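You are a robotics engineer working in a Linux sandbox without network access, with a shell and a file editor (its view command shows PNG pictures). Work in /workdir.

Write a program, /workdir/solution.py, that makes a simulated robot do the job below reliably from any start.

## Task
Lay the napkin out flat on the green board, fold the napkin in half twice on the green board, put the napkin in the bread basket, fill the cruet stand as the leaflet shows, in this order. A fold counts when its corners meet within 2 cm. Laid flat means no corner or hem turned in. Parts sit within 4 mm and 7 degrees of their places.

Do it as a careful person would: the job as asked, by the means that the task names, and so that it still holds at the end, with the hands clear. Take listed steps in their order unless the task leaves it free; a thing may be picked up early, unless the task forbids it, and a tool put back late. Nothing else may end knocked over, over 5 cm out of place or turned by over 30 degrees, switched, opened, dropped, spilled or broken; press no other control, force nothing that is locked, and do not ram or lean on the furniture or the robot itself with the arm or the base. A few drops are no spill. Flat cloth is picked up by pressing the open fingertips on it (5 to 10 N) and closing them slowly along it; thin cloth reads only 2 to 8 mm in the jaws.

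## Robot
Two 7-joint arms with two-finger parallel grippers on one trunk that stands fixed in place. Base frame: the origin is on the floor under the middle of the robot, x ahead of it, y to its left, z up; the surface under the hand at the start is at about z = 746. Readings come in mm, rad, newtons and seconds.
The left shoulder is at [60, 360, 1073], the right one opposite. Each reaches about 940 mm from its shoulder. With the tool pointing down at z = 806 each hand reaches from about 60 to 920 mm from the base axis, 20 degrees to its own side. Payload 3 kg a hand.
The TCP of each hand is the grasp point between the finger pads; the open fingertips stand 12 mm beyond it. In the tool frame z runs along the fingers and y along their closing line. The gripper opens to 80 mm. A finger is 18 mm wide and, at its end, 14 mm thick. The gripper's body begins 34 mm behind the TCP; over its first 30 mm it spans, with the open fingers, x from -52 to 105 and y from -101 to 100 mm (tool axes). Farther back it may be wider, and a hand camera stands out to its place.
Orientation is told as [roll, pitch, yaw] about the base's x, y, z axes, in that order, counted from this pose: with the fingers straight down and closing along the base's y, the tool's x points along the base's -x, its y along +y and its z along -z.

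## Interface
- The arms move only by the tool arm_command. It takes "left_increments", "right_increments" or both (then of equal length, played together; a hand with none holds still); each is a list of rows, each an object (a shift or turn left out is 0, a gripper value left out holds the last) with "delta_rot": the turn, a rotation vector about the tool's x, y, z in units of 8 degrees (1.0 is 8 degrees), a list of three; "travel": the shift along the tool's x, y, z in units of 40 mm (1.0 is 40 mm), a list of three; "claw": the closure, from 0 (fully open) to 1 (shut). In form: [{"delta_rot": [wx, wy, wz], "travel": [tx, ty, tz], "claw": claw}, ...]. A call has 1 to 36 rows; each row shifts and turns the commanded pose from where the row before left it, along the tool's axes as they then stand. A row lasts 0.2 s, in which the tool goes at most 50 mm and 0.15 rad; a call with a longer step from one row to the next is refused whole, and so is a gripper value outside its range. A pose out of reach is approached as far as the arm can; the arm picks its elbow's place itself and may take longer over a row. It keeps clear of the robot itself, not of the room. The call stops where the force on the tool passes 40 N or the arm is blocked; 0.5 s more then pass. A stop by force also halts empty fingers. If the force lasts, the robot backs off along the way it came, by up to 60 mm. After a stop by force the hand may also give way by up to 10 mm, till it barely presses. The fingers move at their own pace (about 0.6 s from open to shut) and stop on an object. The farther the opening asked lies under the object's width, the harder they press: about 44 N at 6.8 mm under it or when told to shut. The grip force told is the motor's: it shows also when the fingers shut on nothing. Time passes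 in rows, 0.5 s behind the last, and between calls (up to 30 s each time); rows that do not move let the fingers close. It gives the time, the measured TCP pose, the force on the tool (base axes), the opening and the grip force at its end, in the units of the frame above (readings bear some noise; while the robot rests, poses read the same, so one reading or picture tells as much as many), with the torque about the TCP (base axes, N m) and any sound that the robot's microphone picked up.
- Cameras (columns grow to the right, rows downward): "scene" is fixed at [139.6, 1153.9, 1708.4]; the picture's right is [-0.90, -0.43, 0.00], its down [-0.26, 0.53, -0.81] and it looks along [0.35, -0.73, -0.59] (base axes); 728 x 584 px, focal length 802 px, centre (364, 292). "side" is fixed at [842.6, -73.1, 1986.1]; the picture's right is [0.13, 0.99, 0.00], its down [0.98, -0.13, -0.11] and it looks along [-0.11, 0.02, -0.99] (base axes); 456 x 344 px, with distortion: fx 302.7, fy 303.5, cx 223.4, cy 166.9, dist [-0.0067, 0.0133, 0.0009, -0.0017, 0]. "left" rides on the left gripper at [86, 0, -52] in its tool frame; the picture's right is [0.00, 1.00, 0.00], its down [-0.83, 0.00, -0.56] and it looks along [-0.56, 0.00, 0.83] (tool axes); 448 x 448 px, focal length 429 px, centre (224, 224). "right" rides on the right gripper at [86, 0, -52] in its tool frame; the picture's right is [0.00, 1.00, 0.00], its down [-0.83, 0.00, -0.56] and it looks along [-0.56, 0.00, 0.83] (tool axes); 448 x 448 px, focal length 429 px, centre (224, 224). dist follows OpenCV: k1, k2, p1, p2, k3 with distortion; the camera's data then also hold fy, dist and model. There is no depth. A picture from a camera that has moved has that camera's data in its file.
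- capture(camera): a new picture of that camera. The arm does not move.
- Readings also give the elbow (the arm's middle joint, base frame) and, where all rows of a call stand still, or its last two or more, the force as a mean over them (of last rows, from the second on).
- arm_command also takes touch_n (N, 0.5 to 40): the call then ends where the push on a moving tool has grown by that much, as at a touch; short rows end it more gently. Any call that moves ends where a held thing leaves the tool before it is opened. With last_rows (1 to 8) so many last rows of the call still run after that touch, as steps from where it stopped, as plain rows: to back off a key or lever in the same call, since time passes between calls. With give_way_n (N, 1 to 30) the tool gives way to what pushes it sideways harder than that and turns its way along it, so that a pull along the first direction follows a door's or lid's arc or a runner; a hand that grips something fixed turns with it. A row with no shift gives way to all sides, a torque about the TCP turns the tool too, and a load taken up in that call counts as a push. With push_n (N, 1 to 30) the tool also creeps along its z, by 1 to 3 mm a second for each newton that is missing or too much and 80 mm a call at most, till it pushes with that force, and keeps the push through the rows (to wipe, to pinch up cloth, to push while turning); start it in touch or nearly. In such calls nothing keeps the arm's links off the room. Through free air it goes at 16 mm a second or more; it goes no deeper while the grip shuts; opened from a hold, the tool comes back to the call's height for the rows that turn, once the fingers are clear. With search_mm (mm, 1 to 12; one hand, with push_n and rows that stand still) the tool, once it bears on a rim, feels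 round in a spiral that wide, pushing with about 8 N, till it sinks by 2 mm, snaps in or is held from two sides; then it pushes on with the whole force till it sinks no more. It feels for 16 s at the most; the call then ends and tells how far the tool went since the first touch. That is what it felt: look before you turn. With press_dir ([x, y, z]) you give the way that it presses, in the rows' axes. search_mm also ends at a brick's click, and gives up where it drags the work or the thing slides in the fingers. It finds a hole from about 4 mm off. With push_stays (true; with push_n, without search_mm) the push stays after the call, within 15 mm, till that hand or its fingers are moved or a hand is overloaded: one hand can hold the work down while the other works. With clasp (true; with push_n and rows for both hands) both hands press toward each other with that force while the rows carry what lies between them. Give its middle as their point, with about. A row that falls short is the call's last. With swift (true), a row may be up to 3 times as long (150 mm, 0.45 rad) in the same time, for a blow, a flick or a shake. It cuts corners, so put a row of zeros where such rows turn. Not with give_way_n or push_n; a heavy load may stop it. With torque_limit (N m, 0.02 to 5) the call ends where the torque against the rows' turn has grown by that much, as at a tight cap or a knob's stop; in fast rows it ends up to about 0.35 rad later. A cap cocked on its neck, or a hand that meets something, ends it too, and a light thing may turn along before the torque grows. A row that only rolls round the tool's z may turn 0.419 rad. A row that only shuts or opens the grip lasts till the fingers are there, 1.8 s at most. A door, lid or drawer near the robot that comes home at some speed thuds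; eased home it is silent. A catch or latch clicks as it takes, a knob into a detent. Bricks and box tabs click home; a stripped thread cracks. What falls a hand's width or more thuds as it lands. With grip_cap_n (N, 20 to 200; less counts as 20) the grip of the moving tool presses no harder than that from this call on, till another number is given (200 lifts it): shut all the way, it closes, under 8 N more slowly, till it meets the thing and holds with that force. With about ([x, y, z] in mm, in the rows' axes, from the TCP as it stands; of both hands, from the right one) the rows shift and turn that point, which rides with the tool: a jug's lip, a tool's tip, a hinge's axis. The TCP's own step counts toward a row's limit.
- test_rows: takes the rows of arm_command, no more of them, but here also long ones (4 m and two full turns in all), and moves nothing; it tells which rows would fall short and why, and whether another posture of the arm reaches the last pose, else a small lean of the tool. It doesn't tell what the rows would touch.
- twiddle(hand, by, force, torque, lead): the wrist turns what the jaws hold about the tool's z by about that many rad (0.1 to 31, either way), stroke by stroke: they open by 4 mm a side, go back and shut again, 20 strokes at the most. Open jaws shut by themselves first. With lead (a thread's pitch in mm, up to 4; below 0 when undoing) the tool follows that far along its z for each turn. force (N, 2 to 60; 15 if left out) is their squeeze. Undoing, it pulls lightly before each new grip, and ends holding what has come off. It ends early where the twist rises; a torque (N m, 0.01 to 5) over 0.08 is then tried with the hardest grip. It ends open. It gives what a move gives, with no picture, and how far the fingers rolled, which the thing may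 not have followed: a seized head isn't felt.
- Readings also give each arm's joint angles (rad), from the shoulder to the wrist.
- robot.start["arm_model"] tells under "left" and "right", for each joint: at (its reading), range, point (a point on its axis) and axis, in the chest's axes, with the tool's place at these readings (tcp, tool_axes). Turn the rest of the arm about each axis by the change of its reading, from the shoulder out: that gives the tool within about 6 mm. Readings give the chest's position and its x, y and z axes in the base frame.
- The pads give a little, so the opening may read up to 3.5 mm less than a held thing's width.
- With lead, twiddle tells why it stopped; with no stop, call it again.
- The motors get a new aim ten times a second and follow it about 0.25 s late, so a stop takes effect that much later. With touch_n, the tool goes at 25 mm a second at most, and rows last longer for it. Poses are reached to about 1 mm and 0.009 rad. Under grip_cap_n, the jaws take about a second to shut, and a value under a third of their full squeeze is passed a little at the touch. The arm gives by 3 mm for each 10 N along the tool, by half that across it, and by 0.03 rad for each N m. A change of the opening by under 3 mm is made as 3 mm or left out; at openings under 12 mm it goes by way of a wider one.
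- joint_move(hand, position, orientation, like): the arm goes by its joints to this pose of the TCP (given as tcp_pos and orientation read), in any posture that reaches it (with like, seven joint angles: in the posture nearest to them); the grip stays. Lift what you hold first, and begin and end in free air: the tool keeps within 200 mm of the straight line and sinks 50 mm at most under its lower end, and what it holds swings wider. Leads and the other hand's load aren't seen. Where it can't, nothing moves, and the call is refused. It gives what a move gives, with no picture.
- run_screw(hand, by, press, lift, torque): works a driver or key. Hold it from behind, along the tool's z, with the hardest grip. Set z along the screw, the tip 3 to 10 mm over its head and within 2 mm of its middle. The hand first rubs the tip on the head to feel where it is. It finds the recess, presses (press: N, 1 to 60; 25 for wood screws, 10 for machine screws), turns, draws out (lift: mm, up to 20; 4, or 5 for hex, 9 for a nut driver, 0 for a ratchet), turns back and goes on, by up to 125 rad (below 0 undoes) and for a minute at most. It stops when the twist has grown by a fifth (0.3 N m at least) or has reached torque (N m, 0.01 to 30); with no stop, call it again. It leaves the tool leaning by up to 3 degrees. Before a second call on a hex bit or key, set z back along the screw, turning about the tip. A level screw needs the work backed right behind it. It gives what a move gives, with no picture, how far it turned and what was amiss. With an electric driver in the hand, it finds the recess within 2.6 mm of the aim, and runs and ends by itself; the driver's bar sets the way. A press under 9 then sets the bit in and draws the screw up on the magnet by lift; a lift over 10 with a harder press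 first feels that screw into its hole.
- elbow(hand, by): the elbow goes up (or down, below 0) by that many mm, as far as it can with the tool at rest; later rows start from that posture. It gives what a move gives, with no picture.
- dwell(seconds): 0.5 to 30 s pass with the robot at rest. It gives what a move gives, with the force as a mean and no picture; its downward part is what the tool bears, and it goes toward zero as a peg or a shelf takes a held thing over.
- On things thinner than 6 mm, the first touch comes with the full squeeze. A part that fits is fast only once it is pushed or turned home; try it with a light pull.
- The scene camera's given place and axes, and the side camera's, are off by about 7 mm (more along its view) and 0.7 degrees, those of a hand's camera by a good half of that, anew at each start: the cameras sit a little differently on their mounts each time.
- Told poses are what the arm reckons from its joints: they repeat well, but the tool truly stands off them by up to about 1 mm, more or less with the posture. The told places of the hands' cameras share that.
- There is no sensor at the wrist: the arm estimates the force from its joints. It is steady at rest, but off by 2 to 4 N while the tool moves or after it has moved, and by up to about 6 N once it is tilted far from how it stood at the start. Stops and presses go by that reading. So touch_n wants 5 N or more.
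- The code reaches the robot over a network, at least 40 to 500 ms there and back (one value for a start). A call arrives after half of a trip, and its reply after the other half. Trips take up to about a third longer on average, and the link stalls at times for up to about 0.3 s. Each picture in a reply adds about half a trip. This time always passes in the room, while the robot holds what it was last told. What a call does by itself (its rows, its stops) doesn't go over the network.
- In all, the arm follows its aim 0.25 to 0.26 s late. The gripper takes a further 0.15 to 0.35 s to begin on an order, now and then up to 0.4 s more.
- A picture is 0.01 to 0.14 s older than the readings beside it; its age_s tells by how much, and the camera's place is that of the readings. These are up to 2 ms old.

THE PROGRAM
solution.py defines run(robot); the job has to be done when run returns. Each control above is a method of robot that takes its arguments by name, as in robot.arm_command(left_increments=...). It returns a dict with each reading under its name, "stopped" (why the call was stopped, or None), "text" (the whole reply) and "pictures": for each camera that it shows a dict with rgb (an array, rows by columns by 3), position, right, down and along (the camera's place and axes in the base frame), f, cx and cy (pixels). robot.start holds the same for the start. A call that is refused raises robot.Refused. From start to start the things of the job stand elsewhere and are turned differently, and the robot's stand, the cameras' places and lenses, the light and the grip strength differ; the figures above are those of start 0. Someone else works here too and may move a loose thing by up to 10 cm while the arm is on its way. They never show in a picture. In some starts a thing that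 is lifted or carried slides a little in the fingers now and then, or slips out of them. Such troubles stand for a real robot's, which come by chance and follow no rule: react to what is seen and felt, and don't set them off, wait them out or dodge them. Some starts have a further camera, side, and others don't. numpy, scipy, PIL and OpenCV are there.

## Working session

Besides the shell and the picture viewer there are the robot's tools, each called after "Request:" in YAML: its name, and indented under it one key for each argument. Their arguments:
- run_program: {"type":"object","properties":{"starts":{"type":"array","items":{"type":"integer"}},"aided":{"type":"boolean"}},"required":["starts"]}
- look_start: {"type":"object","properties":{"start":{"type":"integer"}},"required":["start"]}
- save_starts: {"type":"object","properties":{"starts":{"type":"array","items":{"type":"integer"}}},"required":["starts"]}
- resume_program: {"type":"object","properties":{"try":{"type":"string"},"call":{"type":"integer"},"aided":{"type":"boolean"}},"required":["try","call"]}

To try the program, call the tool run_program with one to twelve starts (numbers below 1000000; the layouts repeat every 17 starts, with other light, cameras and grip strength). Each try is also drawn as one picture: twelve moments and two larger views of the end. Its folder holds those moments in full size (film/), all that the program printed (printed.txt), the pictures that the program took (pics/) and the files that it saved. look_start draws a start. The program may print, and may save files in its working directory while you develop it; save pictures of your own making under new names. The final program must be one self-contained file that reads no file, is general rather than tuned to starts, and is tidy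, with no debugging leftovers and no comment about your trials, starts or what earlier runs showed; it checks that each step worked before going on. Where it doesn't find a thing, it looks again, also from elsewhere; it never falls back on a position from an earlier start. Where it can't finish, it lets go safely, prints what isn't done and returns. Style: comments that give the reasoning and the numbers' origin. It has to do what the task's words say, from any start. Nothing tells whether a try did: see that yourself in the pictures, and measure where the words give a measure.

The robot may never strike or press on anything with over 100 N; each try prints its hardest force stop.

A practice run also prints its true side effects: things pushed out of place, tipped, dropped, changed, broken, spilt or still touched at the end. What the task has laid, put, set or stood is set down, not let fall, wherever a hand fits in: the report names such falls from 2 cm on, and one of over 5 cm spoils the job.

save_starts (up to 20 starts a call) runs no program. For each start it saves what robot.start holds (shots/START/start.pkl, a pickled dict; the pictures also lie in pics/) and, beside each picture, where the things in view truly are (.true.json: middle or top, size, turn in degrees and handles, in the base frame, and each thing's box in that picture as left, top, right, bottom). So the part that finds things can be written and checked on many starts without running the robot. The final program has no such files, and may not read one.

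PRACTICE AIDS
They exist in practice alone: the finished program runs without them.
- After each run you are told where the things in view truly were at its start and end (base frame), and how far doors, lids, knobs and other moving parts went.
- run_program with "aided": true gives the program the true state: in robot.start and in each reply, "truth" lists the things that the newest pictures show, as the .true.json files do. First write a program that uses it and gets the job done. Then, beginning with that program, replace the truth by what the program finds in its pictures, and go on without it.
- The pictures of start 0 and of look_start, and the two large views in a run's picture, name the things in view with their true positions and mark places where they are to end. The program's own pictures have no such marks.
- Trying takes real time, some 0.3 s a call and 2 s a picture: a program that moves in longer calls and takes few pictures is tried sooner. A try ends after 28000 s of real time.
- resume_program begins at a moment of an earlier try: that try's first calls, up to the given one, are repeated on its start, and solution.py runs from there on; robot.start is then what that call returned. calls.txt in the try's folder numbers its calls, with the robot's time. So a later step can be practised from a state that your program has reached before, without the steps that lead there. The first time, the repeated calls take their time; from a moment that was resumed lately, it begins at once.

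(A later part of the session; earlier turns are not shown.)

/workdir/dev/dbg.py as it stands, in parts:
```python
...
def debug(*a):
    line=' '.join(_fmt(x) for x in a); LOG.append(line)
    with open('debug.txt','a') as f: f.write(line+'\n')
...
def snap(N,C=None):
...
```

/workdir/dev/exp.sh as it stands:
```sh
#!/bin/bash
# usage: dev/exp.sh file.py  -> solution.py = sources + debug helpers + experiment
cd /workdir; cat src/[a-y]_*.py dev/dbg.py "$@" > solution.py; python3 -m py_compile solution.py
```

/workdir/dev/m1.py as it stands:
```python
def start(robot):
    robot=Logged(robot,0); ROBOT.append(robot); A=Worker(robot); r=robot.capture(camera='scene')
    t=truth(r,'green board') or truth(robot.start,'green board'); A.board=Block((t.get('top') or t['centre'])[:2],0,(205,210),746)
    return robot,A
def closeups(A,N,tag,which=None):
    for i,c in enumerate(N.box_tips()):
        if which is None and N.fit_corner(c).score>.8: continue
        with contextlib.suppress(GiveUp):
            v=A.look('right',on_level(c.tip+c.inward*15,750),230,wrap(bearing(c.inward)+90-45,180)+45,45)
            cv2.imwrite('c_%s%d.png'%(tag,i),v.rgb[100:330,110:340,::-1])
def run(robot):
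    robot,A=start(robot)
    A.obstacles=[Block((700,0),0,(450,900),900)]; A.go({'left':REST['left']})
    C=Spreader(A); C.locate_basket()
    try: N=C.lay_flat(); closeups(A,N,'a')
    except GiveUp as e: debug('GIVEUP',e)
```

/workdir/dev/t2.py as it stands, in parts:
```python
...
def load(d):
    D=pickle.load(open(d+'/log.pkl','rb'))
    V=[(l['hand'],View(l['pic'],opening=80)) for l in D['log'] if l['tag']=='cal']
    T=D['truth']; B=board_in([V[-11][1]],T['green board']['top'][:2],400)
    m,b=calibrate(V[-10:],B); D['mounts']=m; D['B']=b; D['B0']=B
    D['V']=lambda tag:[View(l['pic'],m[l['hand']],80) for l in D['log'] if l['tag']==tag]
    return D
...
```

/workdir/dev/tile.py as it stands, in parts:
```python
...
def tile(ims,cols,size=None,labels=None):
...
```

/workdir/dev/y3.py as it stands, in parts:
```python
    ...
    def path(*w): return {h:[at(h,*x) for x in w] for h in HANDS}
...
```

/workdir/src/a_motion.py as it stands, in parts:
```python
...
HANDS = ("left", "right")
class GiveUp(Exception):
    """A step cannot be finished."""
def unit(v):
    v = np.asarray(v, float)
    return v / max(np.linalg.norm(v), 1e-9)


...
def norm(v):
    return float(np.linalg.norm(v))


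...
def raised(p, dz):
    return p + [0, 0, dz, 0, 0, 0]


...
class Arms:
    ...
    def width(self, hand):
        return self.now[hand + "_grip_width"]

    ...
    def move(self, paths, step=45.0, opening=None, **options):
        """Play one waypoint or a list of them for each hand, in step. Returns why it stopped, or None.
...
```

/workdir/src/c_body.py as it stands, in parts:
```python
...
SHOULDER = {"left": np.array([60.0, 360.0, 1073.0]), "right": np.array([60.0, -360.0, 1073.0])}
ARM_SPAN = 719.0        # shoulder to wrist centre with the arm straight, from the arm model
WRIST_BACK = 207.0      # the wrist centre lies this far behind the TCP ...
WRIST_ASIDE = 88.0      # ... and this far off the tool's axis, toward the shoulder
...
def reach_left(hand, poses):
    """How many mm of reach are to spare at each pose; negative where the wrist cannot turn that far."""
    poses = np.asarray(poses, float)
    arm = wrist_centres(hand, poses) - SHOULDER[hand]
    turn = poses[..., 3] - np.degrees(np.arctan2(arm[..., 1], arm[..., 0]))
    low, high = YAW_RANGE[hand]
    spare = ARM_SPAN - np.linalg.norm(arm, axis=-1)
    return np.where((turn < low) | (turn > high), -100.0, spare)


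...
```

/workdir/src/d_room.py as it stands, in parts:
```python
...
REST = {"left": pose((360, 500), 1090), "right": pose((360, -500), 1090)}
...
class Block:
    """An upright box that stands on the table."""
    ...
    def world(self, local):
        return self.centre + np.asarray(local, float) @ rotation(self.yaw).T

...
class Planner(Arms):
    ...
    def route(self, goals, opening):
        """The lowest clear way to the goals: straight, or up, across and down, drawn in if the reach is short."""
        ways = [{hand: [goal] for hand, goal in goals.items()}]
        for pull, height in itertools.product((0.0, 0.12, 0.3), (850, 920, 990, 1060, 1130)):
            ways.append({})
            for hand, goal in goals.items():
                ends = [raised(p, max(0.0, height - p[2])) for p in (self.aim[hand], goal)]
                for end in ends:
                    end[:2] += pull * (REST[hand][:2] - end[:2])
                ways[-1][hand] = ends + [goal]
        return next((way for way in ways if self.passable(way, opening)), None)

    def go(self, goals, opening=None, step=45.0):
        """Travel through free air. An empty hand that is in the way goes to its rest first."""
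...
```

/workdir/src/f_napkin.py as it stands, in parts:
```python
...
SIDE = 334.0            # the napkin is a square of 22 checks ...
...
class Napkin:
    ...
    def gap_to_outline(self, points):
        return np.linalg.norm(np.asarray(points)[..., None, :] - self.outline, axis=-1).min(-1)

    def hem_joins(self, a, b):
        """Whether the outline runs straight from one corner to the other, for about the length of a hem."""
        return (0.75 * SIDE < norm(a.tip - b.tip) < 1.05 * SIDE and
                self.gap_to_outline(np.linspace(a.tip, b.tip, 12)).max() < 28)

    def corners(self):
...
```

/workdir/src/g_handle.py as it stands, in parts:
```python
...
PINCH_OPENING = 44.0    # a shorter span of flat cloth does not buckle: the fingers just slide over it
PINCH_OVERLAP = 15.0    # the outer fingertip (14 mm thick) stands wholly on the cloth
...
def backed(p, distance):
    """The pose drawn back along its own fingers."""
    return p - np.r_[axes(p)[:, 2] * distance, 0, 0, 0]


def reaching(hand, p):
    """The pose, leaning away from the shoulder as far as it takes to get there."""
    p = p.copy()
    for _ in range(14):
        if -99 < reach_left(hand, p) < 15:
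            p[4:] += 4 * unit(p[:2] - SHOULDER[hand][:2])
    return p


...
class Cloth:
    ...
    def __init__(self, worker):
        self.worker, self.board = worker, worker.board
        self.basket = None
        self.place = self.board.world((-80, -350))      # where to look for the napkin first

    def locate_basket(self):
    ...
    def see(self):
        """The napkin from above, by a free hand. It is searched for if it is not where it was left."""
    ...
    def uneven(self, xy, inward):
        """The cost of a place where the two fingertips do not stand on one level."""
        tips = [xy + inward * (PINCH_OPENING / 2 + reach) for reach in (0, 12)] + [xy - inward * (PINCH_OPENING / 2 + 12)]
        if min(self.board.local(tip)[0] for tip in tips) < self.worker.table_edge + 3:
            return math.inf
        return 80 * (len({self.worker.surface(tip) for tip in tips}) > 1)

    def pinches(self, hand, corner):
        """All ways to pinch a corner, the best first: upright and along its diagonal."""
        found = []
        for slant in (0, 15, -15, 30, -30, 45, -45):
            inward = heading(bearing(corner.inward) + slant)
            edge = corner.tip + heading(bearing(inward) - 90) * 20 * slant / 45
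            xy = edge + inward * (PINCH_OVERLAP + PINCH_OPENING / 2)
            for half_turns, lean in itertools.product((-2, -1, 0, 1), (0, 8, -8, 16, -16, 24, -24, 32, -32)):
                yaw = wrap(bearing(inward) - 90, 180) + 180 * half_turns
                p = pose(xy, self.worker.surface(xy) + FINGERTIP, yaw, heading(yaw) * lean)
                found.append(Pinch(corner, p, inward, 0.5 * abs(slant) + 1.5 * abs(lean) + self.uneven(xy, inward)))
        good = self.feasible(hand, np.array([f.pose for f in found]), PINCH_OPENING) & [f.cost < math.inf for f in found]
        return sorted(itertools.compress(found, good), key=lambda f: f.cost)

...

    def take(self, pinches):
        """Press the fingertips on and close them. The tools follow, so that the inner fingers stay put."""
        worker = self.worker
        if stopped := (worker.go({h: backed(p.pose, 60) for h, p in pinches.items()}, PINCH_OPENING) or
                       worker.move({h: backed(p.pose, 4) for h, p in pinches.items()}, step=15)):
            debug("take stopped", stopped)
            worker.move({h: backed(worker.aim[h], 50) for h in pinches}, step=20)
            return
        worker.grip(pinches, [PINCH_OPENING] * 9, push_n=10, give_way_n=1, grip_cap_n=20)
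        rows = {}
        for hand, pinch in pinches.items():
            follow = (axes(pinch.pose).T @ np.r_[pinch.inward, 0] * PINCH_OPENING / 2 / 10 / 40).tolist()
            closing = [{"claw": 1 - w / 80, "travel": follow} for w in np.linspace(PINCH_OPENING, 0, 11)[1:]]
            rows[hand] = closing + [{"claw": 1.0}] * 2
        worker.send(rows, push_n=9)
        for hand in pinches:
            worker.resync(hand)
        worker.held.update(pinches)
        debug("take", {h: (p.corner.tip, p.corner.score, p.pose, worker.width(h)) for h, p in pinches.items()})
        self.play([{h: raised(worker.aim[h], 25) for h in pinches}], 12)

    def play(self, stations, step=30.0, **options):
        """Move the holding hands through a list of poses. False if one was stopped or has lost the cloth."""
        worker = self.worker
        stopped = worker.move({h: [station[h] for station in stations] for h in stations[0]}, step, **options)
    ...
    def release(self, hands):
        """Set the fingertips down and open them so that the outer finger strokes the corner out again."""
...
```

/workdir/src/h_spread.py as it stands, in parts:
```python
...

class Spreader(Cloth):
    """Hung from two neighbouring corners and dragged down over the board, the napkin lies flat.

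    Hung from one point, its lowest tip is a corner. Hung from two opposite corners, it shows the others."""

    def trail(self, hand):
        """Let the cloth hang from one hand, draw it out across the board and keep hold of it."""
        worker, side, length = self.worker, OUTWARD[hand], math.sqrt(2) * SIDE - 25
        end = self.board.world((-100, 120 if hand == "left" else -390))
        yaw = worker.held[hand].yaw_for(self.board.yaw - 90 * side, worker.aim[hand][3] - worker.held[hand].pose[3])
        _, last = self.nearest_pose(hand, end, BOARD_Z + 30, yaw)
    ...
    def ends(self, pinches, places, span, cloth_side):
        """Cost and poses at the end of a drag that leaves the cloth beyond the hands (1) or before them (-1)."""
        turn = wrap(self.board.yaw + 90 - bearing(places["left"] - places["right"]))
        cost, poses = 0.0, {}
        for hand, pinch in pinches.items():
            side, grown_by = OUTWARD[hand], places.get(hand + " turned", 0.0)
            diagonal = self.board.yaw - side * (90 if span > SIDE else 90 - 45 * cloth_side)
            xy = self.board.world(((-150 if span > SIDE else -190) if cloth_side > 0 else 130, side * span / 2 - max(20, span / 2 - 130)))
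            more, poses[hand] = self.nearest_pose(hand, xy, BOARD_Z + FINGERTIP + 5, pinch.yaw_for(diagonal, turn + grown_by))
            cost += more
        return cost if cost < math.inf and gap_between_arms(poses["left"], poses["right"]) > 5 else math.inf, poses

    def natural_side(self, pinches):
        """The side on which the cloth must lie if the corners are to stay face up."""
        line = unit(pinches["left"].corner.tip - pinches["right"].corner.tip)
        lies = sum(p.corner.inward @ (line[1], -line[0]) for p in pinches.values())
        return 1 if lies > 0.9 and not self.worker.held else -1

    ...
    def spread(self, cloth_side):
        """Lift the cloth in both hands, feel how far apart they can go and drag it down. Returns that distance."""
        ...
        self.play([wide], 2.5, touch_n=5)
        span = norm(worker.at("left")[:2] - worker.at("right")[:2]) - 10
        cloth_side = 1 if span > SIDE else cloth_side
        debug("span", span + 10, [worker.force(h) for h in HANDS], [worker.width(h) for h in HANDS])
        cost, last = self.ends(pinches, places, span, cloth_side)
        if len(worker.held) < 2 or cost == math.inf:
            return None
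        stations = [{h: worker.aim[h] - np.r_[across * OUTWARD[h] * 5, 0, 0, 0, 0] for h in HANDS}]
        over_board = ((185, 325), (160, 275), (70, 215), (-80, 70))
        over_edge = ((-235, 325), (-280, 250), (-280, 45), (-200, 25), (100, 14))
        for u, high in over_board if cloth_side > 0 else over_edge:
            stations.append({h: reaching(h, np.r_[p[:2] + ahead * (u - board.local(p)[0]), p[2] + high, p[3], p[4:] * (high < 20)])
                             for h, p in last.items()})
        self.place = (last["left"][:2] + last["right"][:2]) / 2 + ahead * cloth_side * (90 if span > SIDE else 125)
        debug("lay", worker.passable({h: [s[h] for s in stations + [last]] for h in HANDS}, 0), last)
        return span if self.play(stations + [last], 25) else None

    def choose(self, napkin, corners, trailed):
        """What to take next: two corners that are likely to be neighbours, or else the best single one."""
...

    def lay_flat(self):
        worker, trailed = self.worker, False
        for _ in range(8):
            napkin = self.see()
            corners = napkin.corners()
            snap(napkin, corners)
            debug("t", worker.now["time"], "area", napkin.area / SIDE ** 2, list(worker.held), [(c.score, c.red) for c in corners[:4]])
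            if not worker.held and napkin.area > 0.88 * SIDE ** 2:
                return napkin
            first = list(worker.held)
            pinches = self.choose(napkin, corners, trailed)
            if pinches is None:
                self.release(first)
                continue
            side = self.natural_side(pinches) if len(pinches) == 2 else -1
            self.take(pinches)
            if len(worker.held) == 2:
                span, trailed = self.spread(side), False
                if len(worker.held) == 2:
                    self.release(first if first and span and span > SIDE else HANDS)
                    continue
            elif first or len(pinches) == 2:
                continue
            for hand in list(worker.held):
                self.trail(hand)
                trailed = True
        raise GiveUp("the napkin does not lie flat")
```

```bash
cd /workdir && cat > dev/show.sh <<'E'
#!/bin/bash
# dev/show.sh run cols size [glob]
cd /workdir; python3 - "$@" <<'P'
import sys,glob,cv2; sys.path.insert(0,'dev'); from tile import tile
run,cols,size,*g=sys.argv[1:]; fs=[f for d in sorted(glob.glob(f'runs/{run}*')) for p in (g or ['n*.png']) for f in sorted(glob.glob(d+'/'+p))]
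cv2.imwrite('view/a.png',tile([cv2.imread(f) for f in fs],int(cols),int(size),[f.split('start')[1][:-4] for f in fs]))
P
E
chmod +x dev/show.sh; dev/show.sh 066 8 245 'n*.png' 'c_*.png'; for s in 0 8 10 13; do echo "== $s"; grep -v "snap\|^swing True\|^lay True\|^play stopped in row .* the force on" runs/066_start$s/debug.txt | cut -c1-170; done
```

```text
== 0
basket [862 -352] 0.98 [122 122]
t 12.7 area 0.27 [] [[0.84 1] [0.75 1] [0.65 1] [0.58 None]]
take {right:[[515 -215] 0.84 [529 -250 754 22.9 0.00 0.00] 2.00]}
trail right [545 -350 776 180 0.00 0.00] True
t 48 area 0.33 [right] [[0.87 1] [0.58 None] [0.51 None] [0.46 None]]
take {left:[[577 -1.03] 0.87 [552 -28.3 760 -43 0.00 -0.00] 2.00]}
span 399 [[0.60 -1.30 -0.10] [0.40 1.90 -1.00]] [2.20 2.20]
lay False {right:[495 -219 764 180 0.00 0.00] left:[495 170 764 0.00 0.00 22.0]}
t 87 area 0.44 [left] [[0.91 0] [0.74 1] [0.46 None]]
take {right:[[703 -9.8] 0.91 [666 -10.7 760 91 -0.00 0.00] 1.80]}
span 257 [[2.70 -1.80 0.00] [-0.80 1.30 -0.90]] [2.20 1.80]
t 133 area 0.97 [] [[0.85 2] [0.74 1] [0.65 1] [0.58 None]]
== 8
basket [928 -401] -3.6 [123 122]
t 12.5 area 0.30 [] [[0.70 1] [0.68 0] [0.53 None] [0.48 None]]
take {right:[[627 -547] 0.68 [603 -519 754 40 0.00 0.00] 1.90]}
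trail right [595 -450 776 0.00 0.00 0.00] True
t 46 area 0.33 [right] [[0.85 2] [0.58 None] [0.55 None]]
take {left:[[595 -50] 0.85 [595 -87 760 0.97 0.00 0.00] 1.80]}
span 406 [[0.50 -3.2 1.70] [0.10 4.4 -0.30]] [1.90 1.80]
lay False {right:[545 -326 764 0.00 0.00 0.00] left:[545 70 764 0.00 0.00 22.0]}
t 86 area 0.35 [left] [[0.58 None] [0.47 None] [0.41 None] [0.31 None]]
take {right:[[723 -113] 0.58 [686 -105 760 88 0.33 8.0] 3.1]}
span 231 [[1.30 -1.70 -1.20] [0.00 3.0 0.60]] [1.80 2.90]
t 128 area 0.40 [] [[0.51 None] [0.42 None] [0.39 None] [0.37 None]]
take {right:[[854 -216] 0.51 [821 -200 760 64 0.00 0.00] 3.0]}
trail right [595 -450 776 0.00 0.00 0.00] True
t 160 area 0.19 [right] [[0.70 0] [0.64 0] [0.47 None] [0.41 None]]
take stopped the left hand fell short by 113 mm
t 171 area 0.07 [right] [[0.46 None]]
t 189 area 0.34 [] [[0.56 None] [0.56 None] [0.52 None] [0.45 None]]
take {right:[[592 -502] 0.52 [598 -466 754 -9.6 0.00 -0.00] 2.90]}
trail right [595 -450 776 0.00 0.00 0.00] True
t 223 area 0.23 [right] [[0.54 None] [0.48 None] [0.47 None] [0.43 None]]
take stopped the left hand fell short by 115 mm
GIVEUP the napkin does not lie flat
== 10
basket [747 -362] 19.8 [123 123]
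t 11.5 area 0.27 [] [[0.81 1] [0.66 0] [0.50 None] [0.49 None]]
take stopped the right hand fell short by 243 mm
t 20.1 area 0.27 [] [[0.81 1] [0.66 0] [0.51 None] [0.49 None]]
take stopped the right hand fell short by 260 mm
t 28.1 area 0.27 [] [[0.81 1] [0.65 0] [0.51 None] [0.49 None]]
take stopped the right hand fell short by 252 mm
t 36 area 0.27 [] [[0.80 1] [0.66 0] [0.51 None] [0.50 None]]
take stopped the right hand fell short by 258 mm
t 45 area 0.27 [] [[0.80 1] [0.67 0] [0.51 None] [0.49 None]]
take stopped the right hand fell short by 253 mm
t 53 area 0.26 [] [[0.81 1] [0.66 0] [0.52 None] [0.50 None]]
take stopped the right hand fell short by 258 mm
t 61 area 0.27 [] [[0.81 1] [0.66 0] [0.52 None] [0.50 None]]
take stopped the right hand fell short by 259 mm
t 69 area 0.27 [] [[0.80 1] [0.66 0] [0.51 None] [0.50 None]]
take stopped the right hand fell short by 253 mm
GIVEUP the napkin does not lie flat
== 13
basket [821 -300] 13.2 [121 121]
t 11.3 area 0.33 [] [[0.81 1] [0.77 1] [0.64 0] [0.47 None]]
take {right:[[620 -324] 0.77 [602 -291 754 29.6 0.00 0.00] 2.10]}
trail right [495 -300 776 0.00 0.00 0.00] True
t 45 area 0.55 [right] [[0.91 1] [0.56 None] [0.52 None] [0.50 None]]
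take {left:[[479 109] 0.91 [483 72 760 5.1 0.00 0.00] 2.10]}
span 418 [[0.30 -4.6 0.60] [-0.50 3.3 0.00]] [2.10 2.10]
lay False {right:[445 -188 764 0.00 0.00 0.00] left:[445 220 764 0.00 0.00 22.0]}
t 84 area 0.48 [left] [[0.80 2] [0.68 1] [0.42 None] [0.34 None]]
take {right:[[654 43] 0.80 [617 45 760 87 0.00 0.00] 0.00]}
play None [right] {right:[596 47 779 86 -0.14 -0.39]}
t 102 area 0.47 [left] [[0.68 1] [0.61 2] [0.41 None] [0.33 None]]
take {right:[[642 45] 0.61 [605 46 760 88 0.00 0.00] 1.80]}
span 243 [[0.20 -1.80 -1.40] [-1.00 2.30 -0.90]] [2.10 1.80]
t 143 area 0.83 [] [[0.93 0] [0.81 1] [0.78 1] [0.40 None]]
take {left:[[432 212] 0.93 [459 187 760 -133 -0.00 -0.00] 1.80] right:[[447 -88] 0.78 [471 -59 760 -40 0.00 -0.00] 2.10]}
span 246 [[-0.80 0.80 0.20] [0.30 -0.70 1.10]] [1.80 2.10]
t 188 area 0.92 [] [[0.83 1] [0.67 2] [0.63 0] [0.55 None]]
```

View /workdir/view/a.png

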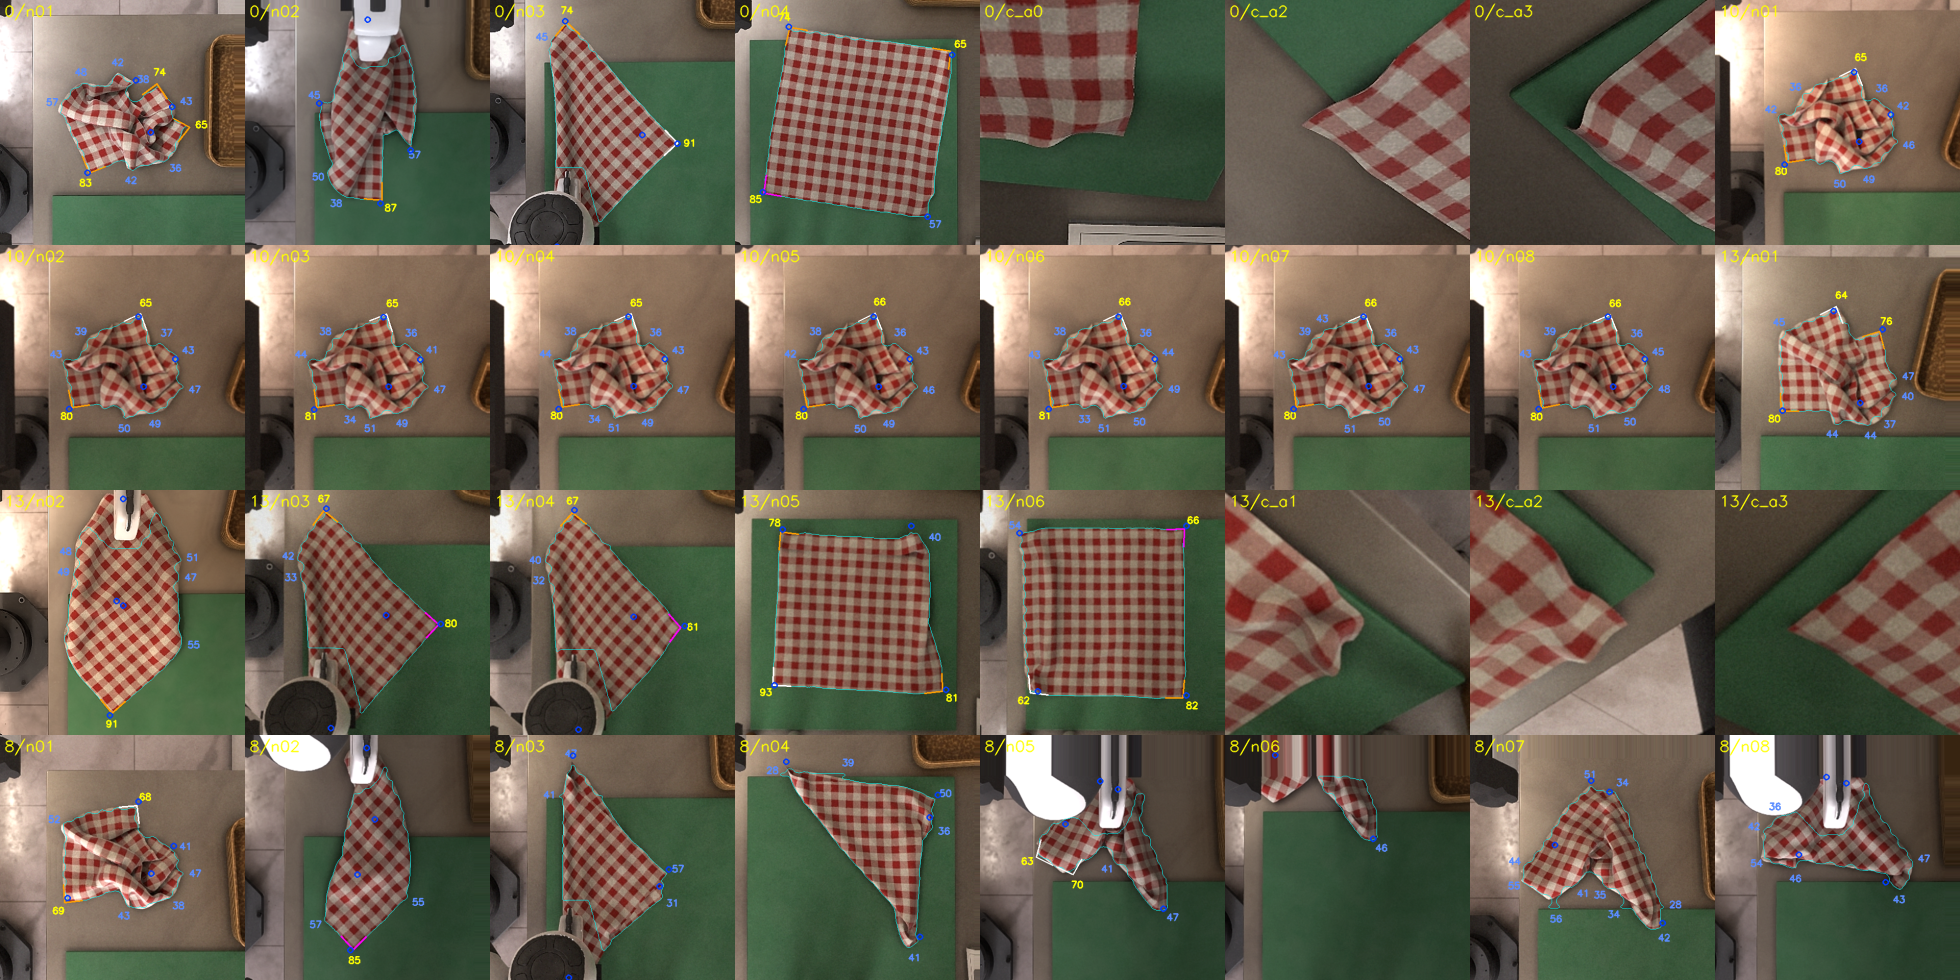

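```bash
cd /workdir && ls runs/066_start10; sed -n 1,14p runs/066_start10/calls.txt | cut -c1-420; echo; grep -n -i "short\|itself\|blocked" runs/066_start8/calls.txt | cut -c1-420 | head
```

```text
calls.txt
debug.txt
film
film.png
n01.png
n02.png
n03.png
n04.png
n05.png
n06.png
n07.png
n08.png
pics
printed.txt
solution.py
1 0.1 s capture
2 2.3 s arm_command
3 8.2 s arm_command
4 8.2 s capture
5 9.2 s arm_command
6 11.5 s arm_command
7 11.6 s capture
8 15.8 s arm_command
9 16.9 s arm_command
10 17.7 s arm_command
11 20.1 s arm_command
12 20.1 s capture
13 24.0 s arm_command
14 25.1 s arm_command
```

View /workdir/runs/066_start10/film.png

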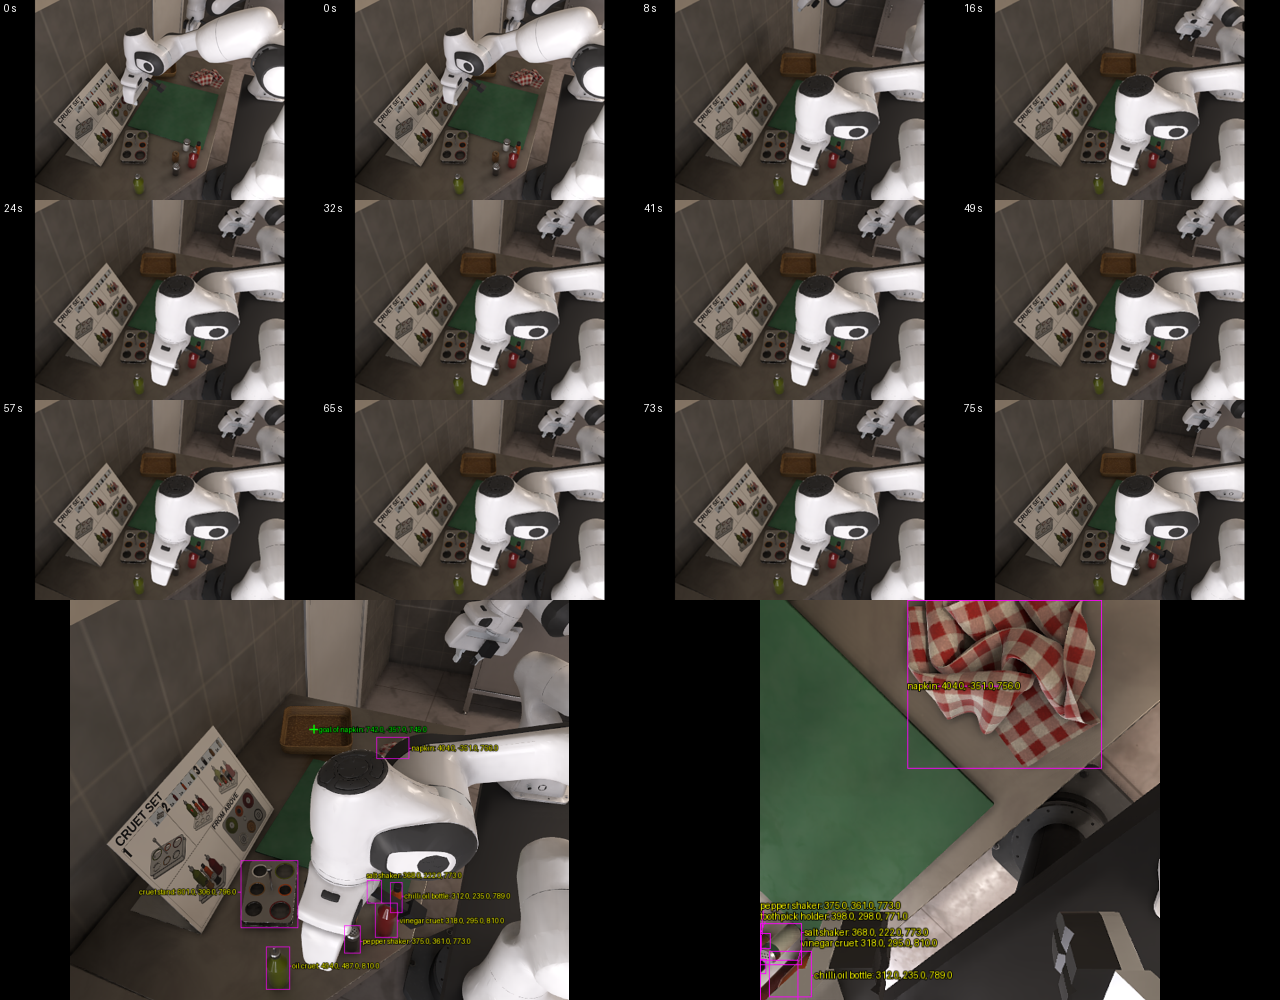

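```bash
cd /workdir && python3 - <<'E'
p='dev/dbg.py'; s=open(p).read()
s=s.replace("""            return r
        return call""","""            if name=='arm_command' and (r['stopped'] and 'as much as was asked' not in r['stopped'] or 'short' in r['text'] or 'reach' in r['text']):
                debug('  !!',s.n,r['text'][:330].replace('\\n',' | '),*[(r[h+'_tcp_pos'],r[h+'_joint angles']) for h in HANDS])
            return r
        return call""")
open(p,'w').write(s)
import pickle
S=pickle.load(open('shots/0/start.pkl','rb'))
for j in S['arm_model']['right']['joints'] if 'joints' in S['arm_model']['right'] else S['arm_model']['right'].items(): print(j)
E
cat > dev/m2.py <<'E'
def run(robot):
    robot,A=start(robot)
    A.obstacles=[Block((700,0),0,(450,900),900)]; A.go({'left':REST['left']})
    C=Spreader(A); C.locate_basket(); N=C.see(); P=C.choose(N,N.corners(),False)
    debug(A.aim['right'],P['right'].pose,A.now['right_joint angles'])
    way=A.route({'right':backed(P['right'].pose,60)},44); debug(way)
    A.move(way); debug(A.now['text'][:900])
E
dev/exp.sh dev/m1.py dev/m2.py
```

```text
('at', [0.31765, -0.05027, 0.11921, 2.10783, 0.00628, 1.08385, 0.43389])
('range', [[-2.86234, 2.86234], [-1.72788, 1.72788], [-2.86234, 2.86234], [0.10472, 3.03687], [-2.86234, 2.86234], [-0.57596, 3.12414], [-3.64774, 2.07694]])
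('point', [[60.0, -360.0, 0.0], [60.0, -360.0, 0.0], [44.9, -365.0, 315.6], [119.6, -330.1, 319.7], [462.3, -170.8, 212.9], [462.3, -170.8, 212.9], [542.2, -133.9, 105.9]])
('axis', [[0.0, 0.0, 1.0], [-0.3123, 0.95, 0.0], [-0.0478, -0.0157, 0.9987], [-0.4229, 0.9062, -0.006], [0.802, 0.3712, -0.468], [-0.4202, 0.9074, -0.0004], [0.0002, -0.0003, -1.0]])
('slides', [False, False, False, False, False, False, False])
('tcp', [542.2, -133.9, 5.9])
('tool_axes', [[-1.0, 0.0003, -0.0002], [0.0003, 1.0, -0.0003], [0.0002, -0.0003, -1.0]])
```

Request:
run_program:
  starts: [10]
  aided: true

```text
start 10: the program ran to its end; ended at 16 s after 8 calls; force stops 0; side effects: none; picture: runs/067_start10/film.png
truly, at the start (base frame, mm): napkin middle [404.0, -351.0, 756.0], its own corners [[445.0, -323.0, 741.0], [507.0, -377.0, 742.0], [435.0, -461.0, 741.0], [297.0, -278.0, 741.0]], 28% lying open; green board top [495.0, -10.0, 746.0], turned 90.0 degrees; bread basket top [742.0, -357.0, 745.0], turned -70.0 degrees; cruet stand middle [601.0, 306.0, 796.0], turned 109.0 degrees; oil cruet middle [494.0, 487.0, 810.0], turned 157.0 degrees; chilli oil bottle middle [312.0, 235.0, 789.0], turned -155.0 degrees; vinegar cruet middle [318.0, 295.0, 810.0], turned -21.0 degrees; salt shaker middle [368.0, 222.0, 773.0], turned 136.0 degrees; toothpick holder middle [398.0, 298.0, 771.0], turned -5.0 degrees; pepper shaker middle [375.0, 361.0, 773.0], turned -111.0 degrees; cruet stand leaflet middle [807.0, 253.0, 873.0], turned -88.0 degrees; bread basket middle [742.0, -357.0, 760.0], turned -70.0 degrees
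truly, at the end (base frame, mm): napkin middle [404.0, -351.0, 756.0], its own corners [[445.0, -323.0, 741.0], [507.0, -377.0, 742.0], [435.0, -461.0, 741.0], [297.0, -278.0, 741.0]], 28% lying open; green board top [495.0, -10.0, 746.0], turned 90.0 degrees; bread basket top [742.0, -357.0, 745.0], turned -70.0 degrees; cruet stand middle [601.0, 306.0, 796.0], turned 109.0 degrees; oil cruet middle [494.0, 487.0, 810.0], turned 157.0 degrees; chilli oil bottle middle [312.0, 235.0, 789.0], turned -155.0 degrees; vinegar cruet middle [318.0, 295.0, 810.0], turned -21.0 degrees; salt shaker middle [368.0, 222.0, 773.0], turned 136.0 degrees; toothpick holder middle [398.0, 298.0, 771.0], turned -5.0 degrees; pepper shaker middle [375.0, 361.0, 773.0], turned -111.0 degrees
```

```bash
cd /workdir && cat runs/067_start10/debug.txt | cut -c1-700
```

```text
basket [748 -362] 19.7 [123 123]
  snap 1 open [[445 -323 741] [507 -377 742] [435 -461 741] [297 -278 741]] 794
[328 -360 1195 180 34 -0.00] [324 -313 754 36 0.00 0.00] [0.21 -1.42 -0.14 2.91 -0.26 1.06 -2.93]
{right:[[324 -313 814 36 0.00 0.00]]}
  !! 8 time: 15.7 | left_tcp_pos: [359.4, 500.1, 1090.1] | left_orientation: [0.0, 0.0, 0.0] | left_ft_force: [-0.1, -0.4, -1.1] | left_torque: [0.29, -0.34, -0.05] | left_grip_width: 80.0 | left_grasp_force: 0.1 | left_joint angles: [-0.147, -0.737, -0.257, 2.669, -0.183, 1.199, -0.271] | left_elbow: [-95.1, 358.0, 1361.1] | right_tcp_pos: [327.9, -342 [[359 500 1090] [-0.15 -0.74 -0.26 2.67 -0.18 1.20 -0.27]] [[328 -343 1055] [1.00 -1.72 -0.78 3.0 -1.09 1.57 -1.33]]
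time: 15.7
left_tcp_pos: [359.4, 500.1, 1090.1]
left_orientation: [0.0, 0.0, 0.0]
left_ft_force: [-0.1, -0.4, -1.1]
left_torque: [0.29, -0.34, -0.05]
left_grip_width: 80.0
left_grasp_force: 0.1
left_joint angles: [-0.147, -0.737, -0.257, 2.669, -0.183, 1.199, -0.271]
left_elbow: [-95.1, 358.0, 1361.1]
right_tcp_pos: [327.9, -342.7, 1054.8]
right_orientation: [-0.304, 0.218, 2.18]
right_ft_force: [-0.9, 0.0, 0.9]
right_torque: [0.13, -0.08, -0.09]
right_grip_width: 80.0
right_grasp_force: 0.1
right_joint angles: [0.997, -1.723, -0.78, 3.03, -1.087, 1.567, -1.332]
right_elbow: [-65.1, -661.0, 1083.1]
right hand out of reach, approached as far as the arm can: row 9 (row 9: joint 2, 4 at its end (1 is at the shoulder); short by 10.0 mm and 0.052 rad)
right joints allow a turn about the tool's z of: [3.316, -2.269]
chest position: [0.0, -0.1, 1073.0]
chest axes: [[1.0, 0.0003, 0.0], [-0.0003,
```

```bash
cd /workdir && python3 - <<'E'
p='src/c_body.py'; s=open(p).read()
s=s.replace("WRIST_BACK =","ARM_FOLDED = 230.0      # the same with the elbow 5 degrees from its end\nWRIST_BACK =",1)
s=s.replace("""    spare = ARM_SPAN - np.linalg.norm(arm, axis=-1)
""","""    far = np.linalg.norm(arm, axis=-1)
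    spare = np.minimum(ARM_SPAN - far, far - ARM_FOLDED)
""")
open(p,'w').write(s)
p='src/d_room.py'; s=open(p).read()
s=s.replace('''        """The lowest clear way to the goals: straight, or up, across and down, drawn in if the reach is short."""
        ways = [{hand: [goal] for hand, goal in goals.items()}]
''','''        """The lowest clear way to the goals: straight, in a bow round the shoulder, or up, across and down."""
        ways = [{hand: [goal] for hand, goal in goals.items()}]
        ways.append({hand: [raised(goal, 50) + [bow, 0, 0, 0, 0, 0] for bow in (110,)] + [goal] for hand, goal in goals.items()})
        ways.append({hand: [(self.aim[hand] + goal) / 2 + [130, 0, 0, 0, 0, 0], goal] for hand, goal in goals.items()})
''')
s=s.replace("""        ways.append({hand: [raised(goal, 50) + [bow, 0, 0, 0, 0, 0] for bow in (110,)] + [goal] for hand, goal in goals.items()})
        ways.append({hand: [(self.aim[hand] + goal) / 2 + [130, 0, 0, 0, 0, 0], goal] for hand, goal in goals.items()})
""","""        for near in (0.5, 0.8, 0.2):
            ways.append({h: [self.aim[h] + (goal - self.aim[h]) * near + [130, 0, 0, 0, 0, 0], goal] for h, goal in goals.items()})
""")
s=s.replace("""        for pull, height in""","""        # The high ways are drawn in toward the rest if the reach is short.
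        for pull, height in""")
open(p,'w').write(s)

p='src/g_handle.py'; s=open(p).read()
s=s.replace('''"""The pose, leaning away from the shoulder as far as it takes to get there."""''','''"""The pose, leaning as far as it takes to bring the wrist neither too far from the shoulder nor too near."""''')
s=s.replace("""            p[4:] += 4 * unit(p[:2] - SHOULDER[hand][:2])
""","""            away = p[:2] - SHOULDER[hand][:2]
            p[4:] += 4 * unit(away) * (1 if norm(away) > 450 else -1)
""")
s=s.replace("""        self.basket = None
""","""        self.basket = None
        self.missed = []                                # the poses of the pinches that have just failed
""")
s=s.replace("""        for slant in (0, 15, -15, 30, -30, 45, -45):
""","""        for slant, overlap in [(0, PINCH_OVERLAP / 2)] + [(slant, PINCH_OVERLAP) for slant in (0, 15, -15, 30, -30, 45, -45)]:
""")
s=s.replace("""            xy = edge + inward * (PINCH_OVERLAP + PINCH_OPENING / 2)
""","""            xy = edge + inward * (overlap + PINCH_OPENING / 2)
            cost = 0.5 * abs(slant) + 2 * (PINCH_OVERLAP - overlap) + self.uneven(xy, inward)
            cost += sum(40 * (norm(p[:2] - xy) < 30) + 40 * (norm(p[:2] - xy) < 5) for p in self.missed)
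""")
s=s.replace("0.5 * abs(slant) + 1.5 * abs(lean) + self.uneven(xy, inward)))","cost + 1.5 * abs(lean)))")
s=s.replace("""            debug("take stopped", stopped)
""","""            debug("take stopped", stopped, {h: p.pose for h, p in pinches.items()})
            self.missed += [p.pose for p in pinches.values()]
""")
s=s.replace("""        self.play([{h: raised(worker.aim[h], 25) for h in pinches}], 12)
""","""        self.play([{h: raised(worker.aim[h], 25) for h in pinches}], 12)
        if len(worker.held) == 2 and one_layer:
            self.release([hand for hand in pinches if worker.width(hand) > 2.7])
        self.missed += [p.pose for hand, p in pinches.items() if hand not in worker.held]
""")
s=s.replace("def take(self, pinches):","def take(self, pinches, one_layer):")
open(p,'w').write(s)

p='src/h_spread.py'; s=open(p).read()
s=s.replace("xy = self.board.world(((-150 if span > SIDE else -190) if cloth_side > 0 else 130, side * span / 2 - max(20, span / 2 - 130)))","xy = self.board.world((-150 if cloth_side > 0 else 125, side * span / 2 - max(15, span / 2 - 105)))")
s=s.replace("over_board = ((185, 325), (160, 275), (70, 215), (-80, 70))","over_board = ((185, 325), (160, 275), (70, 215), (-50, 60), (-120, 14))")
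a=s.index("    def lay_flat")
s=s[:a]+'''    def lay_flat(self):
        worker, trailed = self.worker, False
        for _ in range(ROUNDS):
            napkin = self.see()
            corners = napkin.corners()
            snap(napkin, corners)
            debug("t", worker.now["time"], "area", napkin.area / SIDE ** 2, list(worker.held), [(c.score, c.red) for c in corners[:4]],
                  napkin.box.half * 2, napkin.dents())
            if not worker.held and napkin.is_flat():
                return napkin
            first = list(worker.held)
            pinches = self.choose(napkin, corners, trailed) if len(self.missed) < 3 or not first else None
            if pinches:
                side = self.natural_side(pinches) if len(pinches) == 2 else -1
                self.take(pinches, one_layer=not trailed and len(self.missed) < 3)
                if len(worker.held) < 2 and (first or len(pinches) == 2 or not worker.held):
                    continue
            elif trailed or not first:
                self.release(first)
                self.missed, trailed = [], False
                continue
            self.missed, trailed = [], False
            if len(worker.held) == 2:
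                span = self.spread(side)
                if len(worker.held) == 2:
                    self.release(["right"] if span and span > SIDE else HANDS)
                    continue
            for hand in list(worker.held):
                self.trail(hand)
                trailed = hand in worker.held
        raise GiveUp("the napkin does not lie flat")
'''
s=s.replace("""

class Spreader""","""
ROUNDS = 11


class Spreader""",1).replace("of a hem\n\nROUNDS","of a hem\nROUNDS")
open(p,'w').write(s)

p='src/f_napkin.py'; s=open(p).read()
s=s.replace("""    def hem_joins(""","""    def dents(self):
        \"\"\"How far the outline stays inside its enclosing rectangle, at the worst corner and along the worst side.\"\"\"
        ends = self.box.corners()
        return self.gap_to_outline(ends).max(), self.gap_to_outline(np.linspace(ends, np.roll(ends, 1, 0), 12)[2:-2]).max()

    def is_flat(self):
        return not self.cut_off and self.area > 0.955 * SIDE ** 2 and max(self.dents()) < 17

    def hem_joins(""")
open(p,'w').write(s)
E
dev/exp.sh dev/m1.py; cat > dev/log.sh <<'E'
#!/bin/bash
cd /workdir; for d in runs/$1*; do echo "== $d"; grep -v "snap\|^swing True\|^lay True\|^play stopped in row .* the force on\|^basket\|^trail .*True" $d/debug.txt | sed -E 's/time: .*(left|right) hand (out|kept|stays)/\1 hand \2/; s/ -?0\.00 -?0\.00\]/]/g' | cut -c1-${2:-150}; done
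E
chmod +x dev/log.sh; python3 - <<'E'
p='/workdir/dev/dbg.py'; s=open(p).read()
s=s.replace("r['text'][:330].replace('\\n',' | ')","r['stopped'] or '',[l for l in r['text'].split('\\n') if ' hand ' in l and 'stopped' not in l]")
open(p,'w').write(s)
E
dev/exp.sh dev/m1.py
```

```text
(no output)
```

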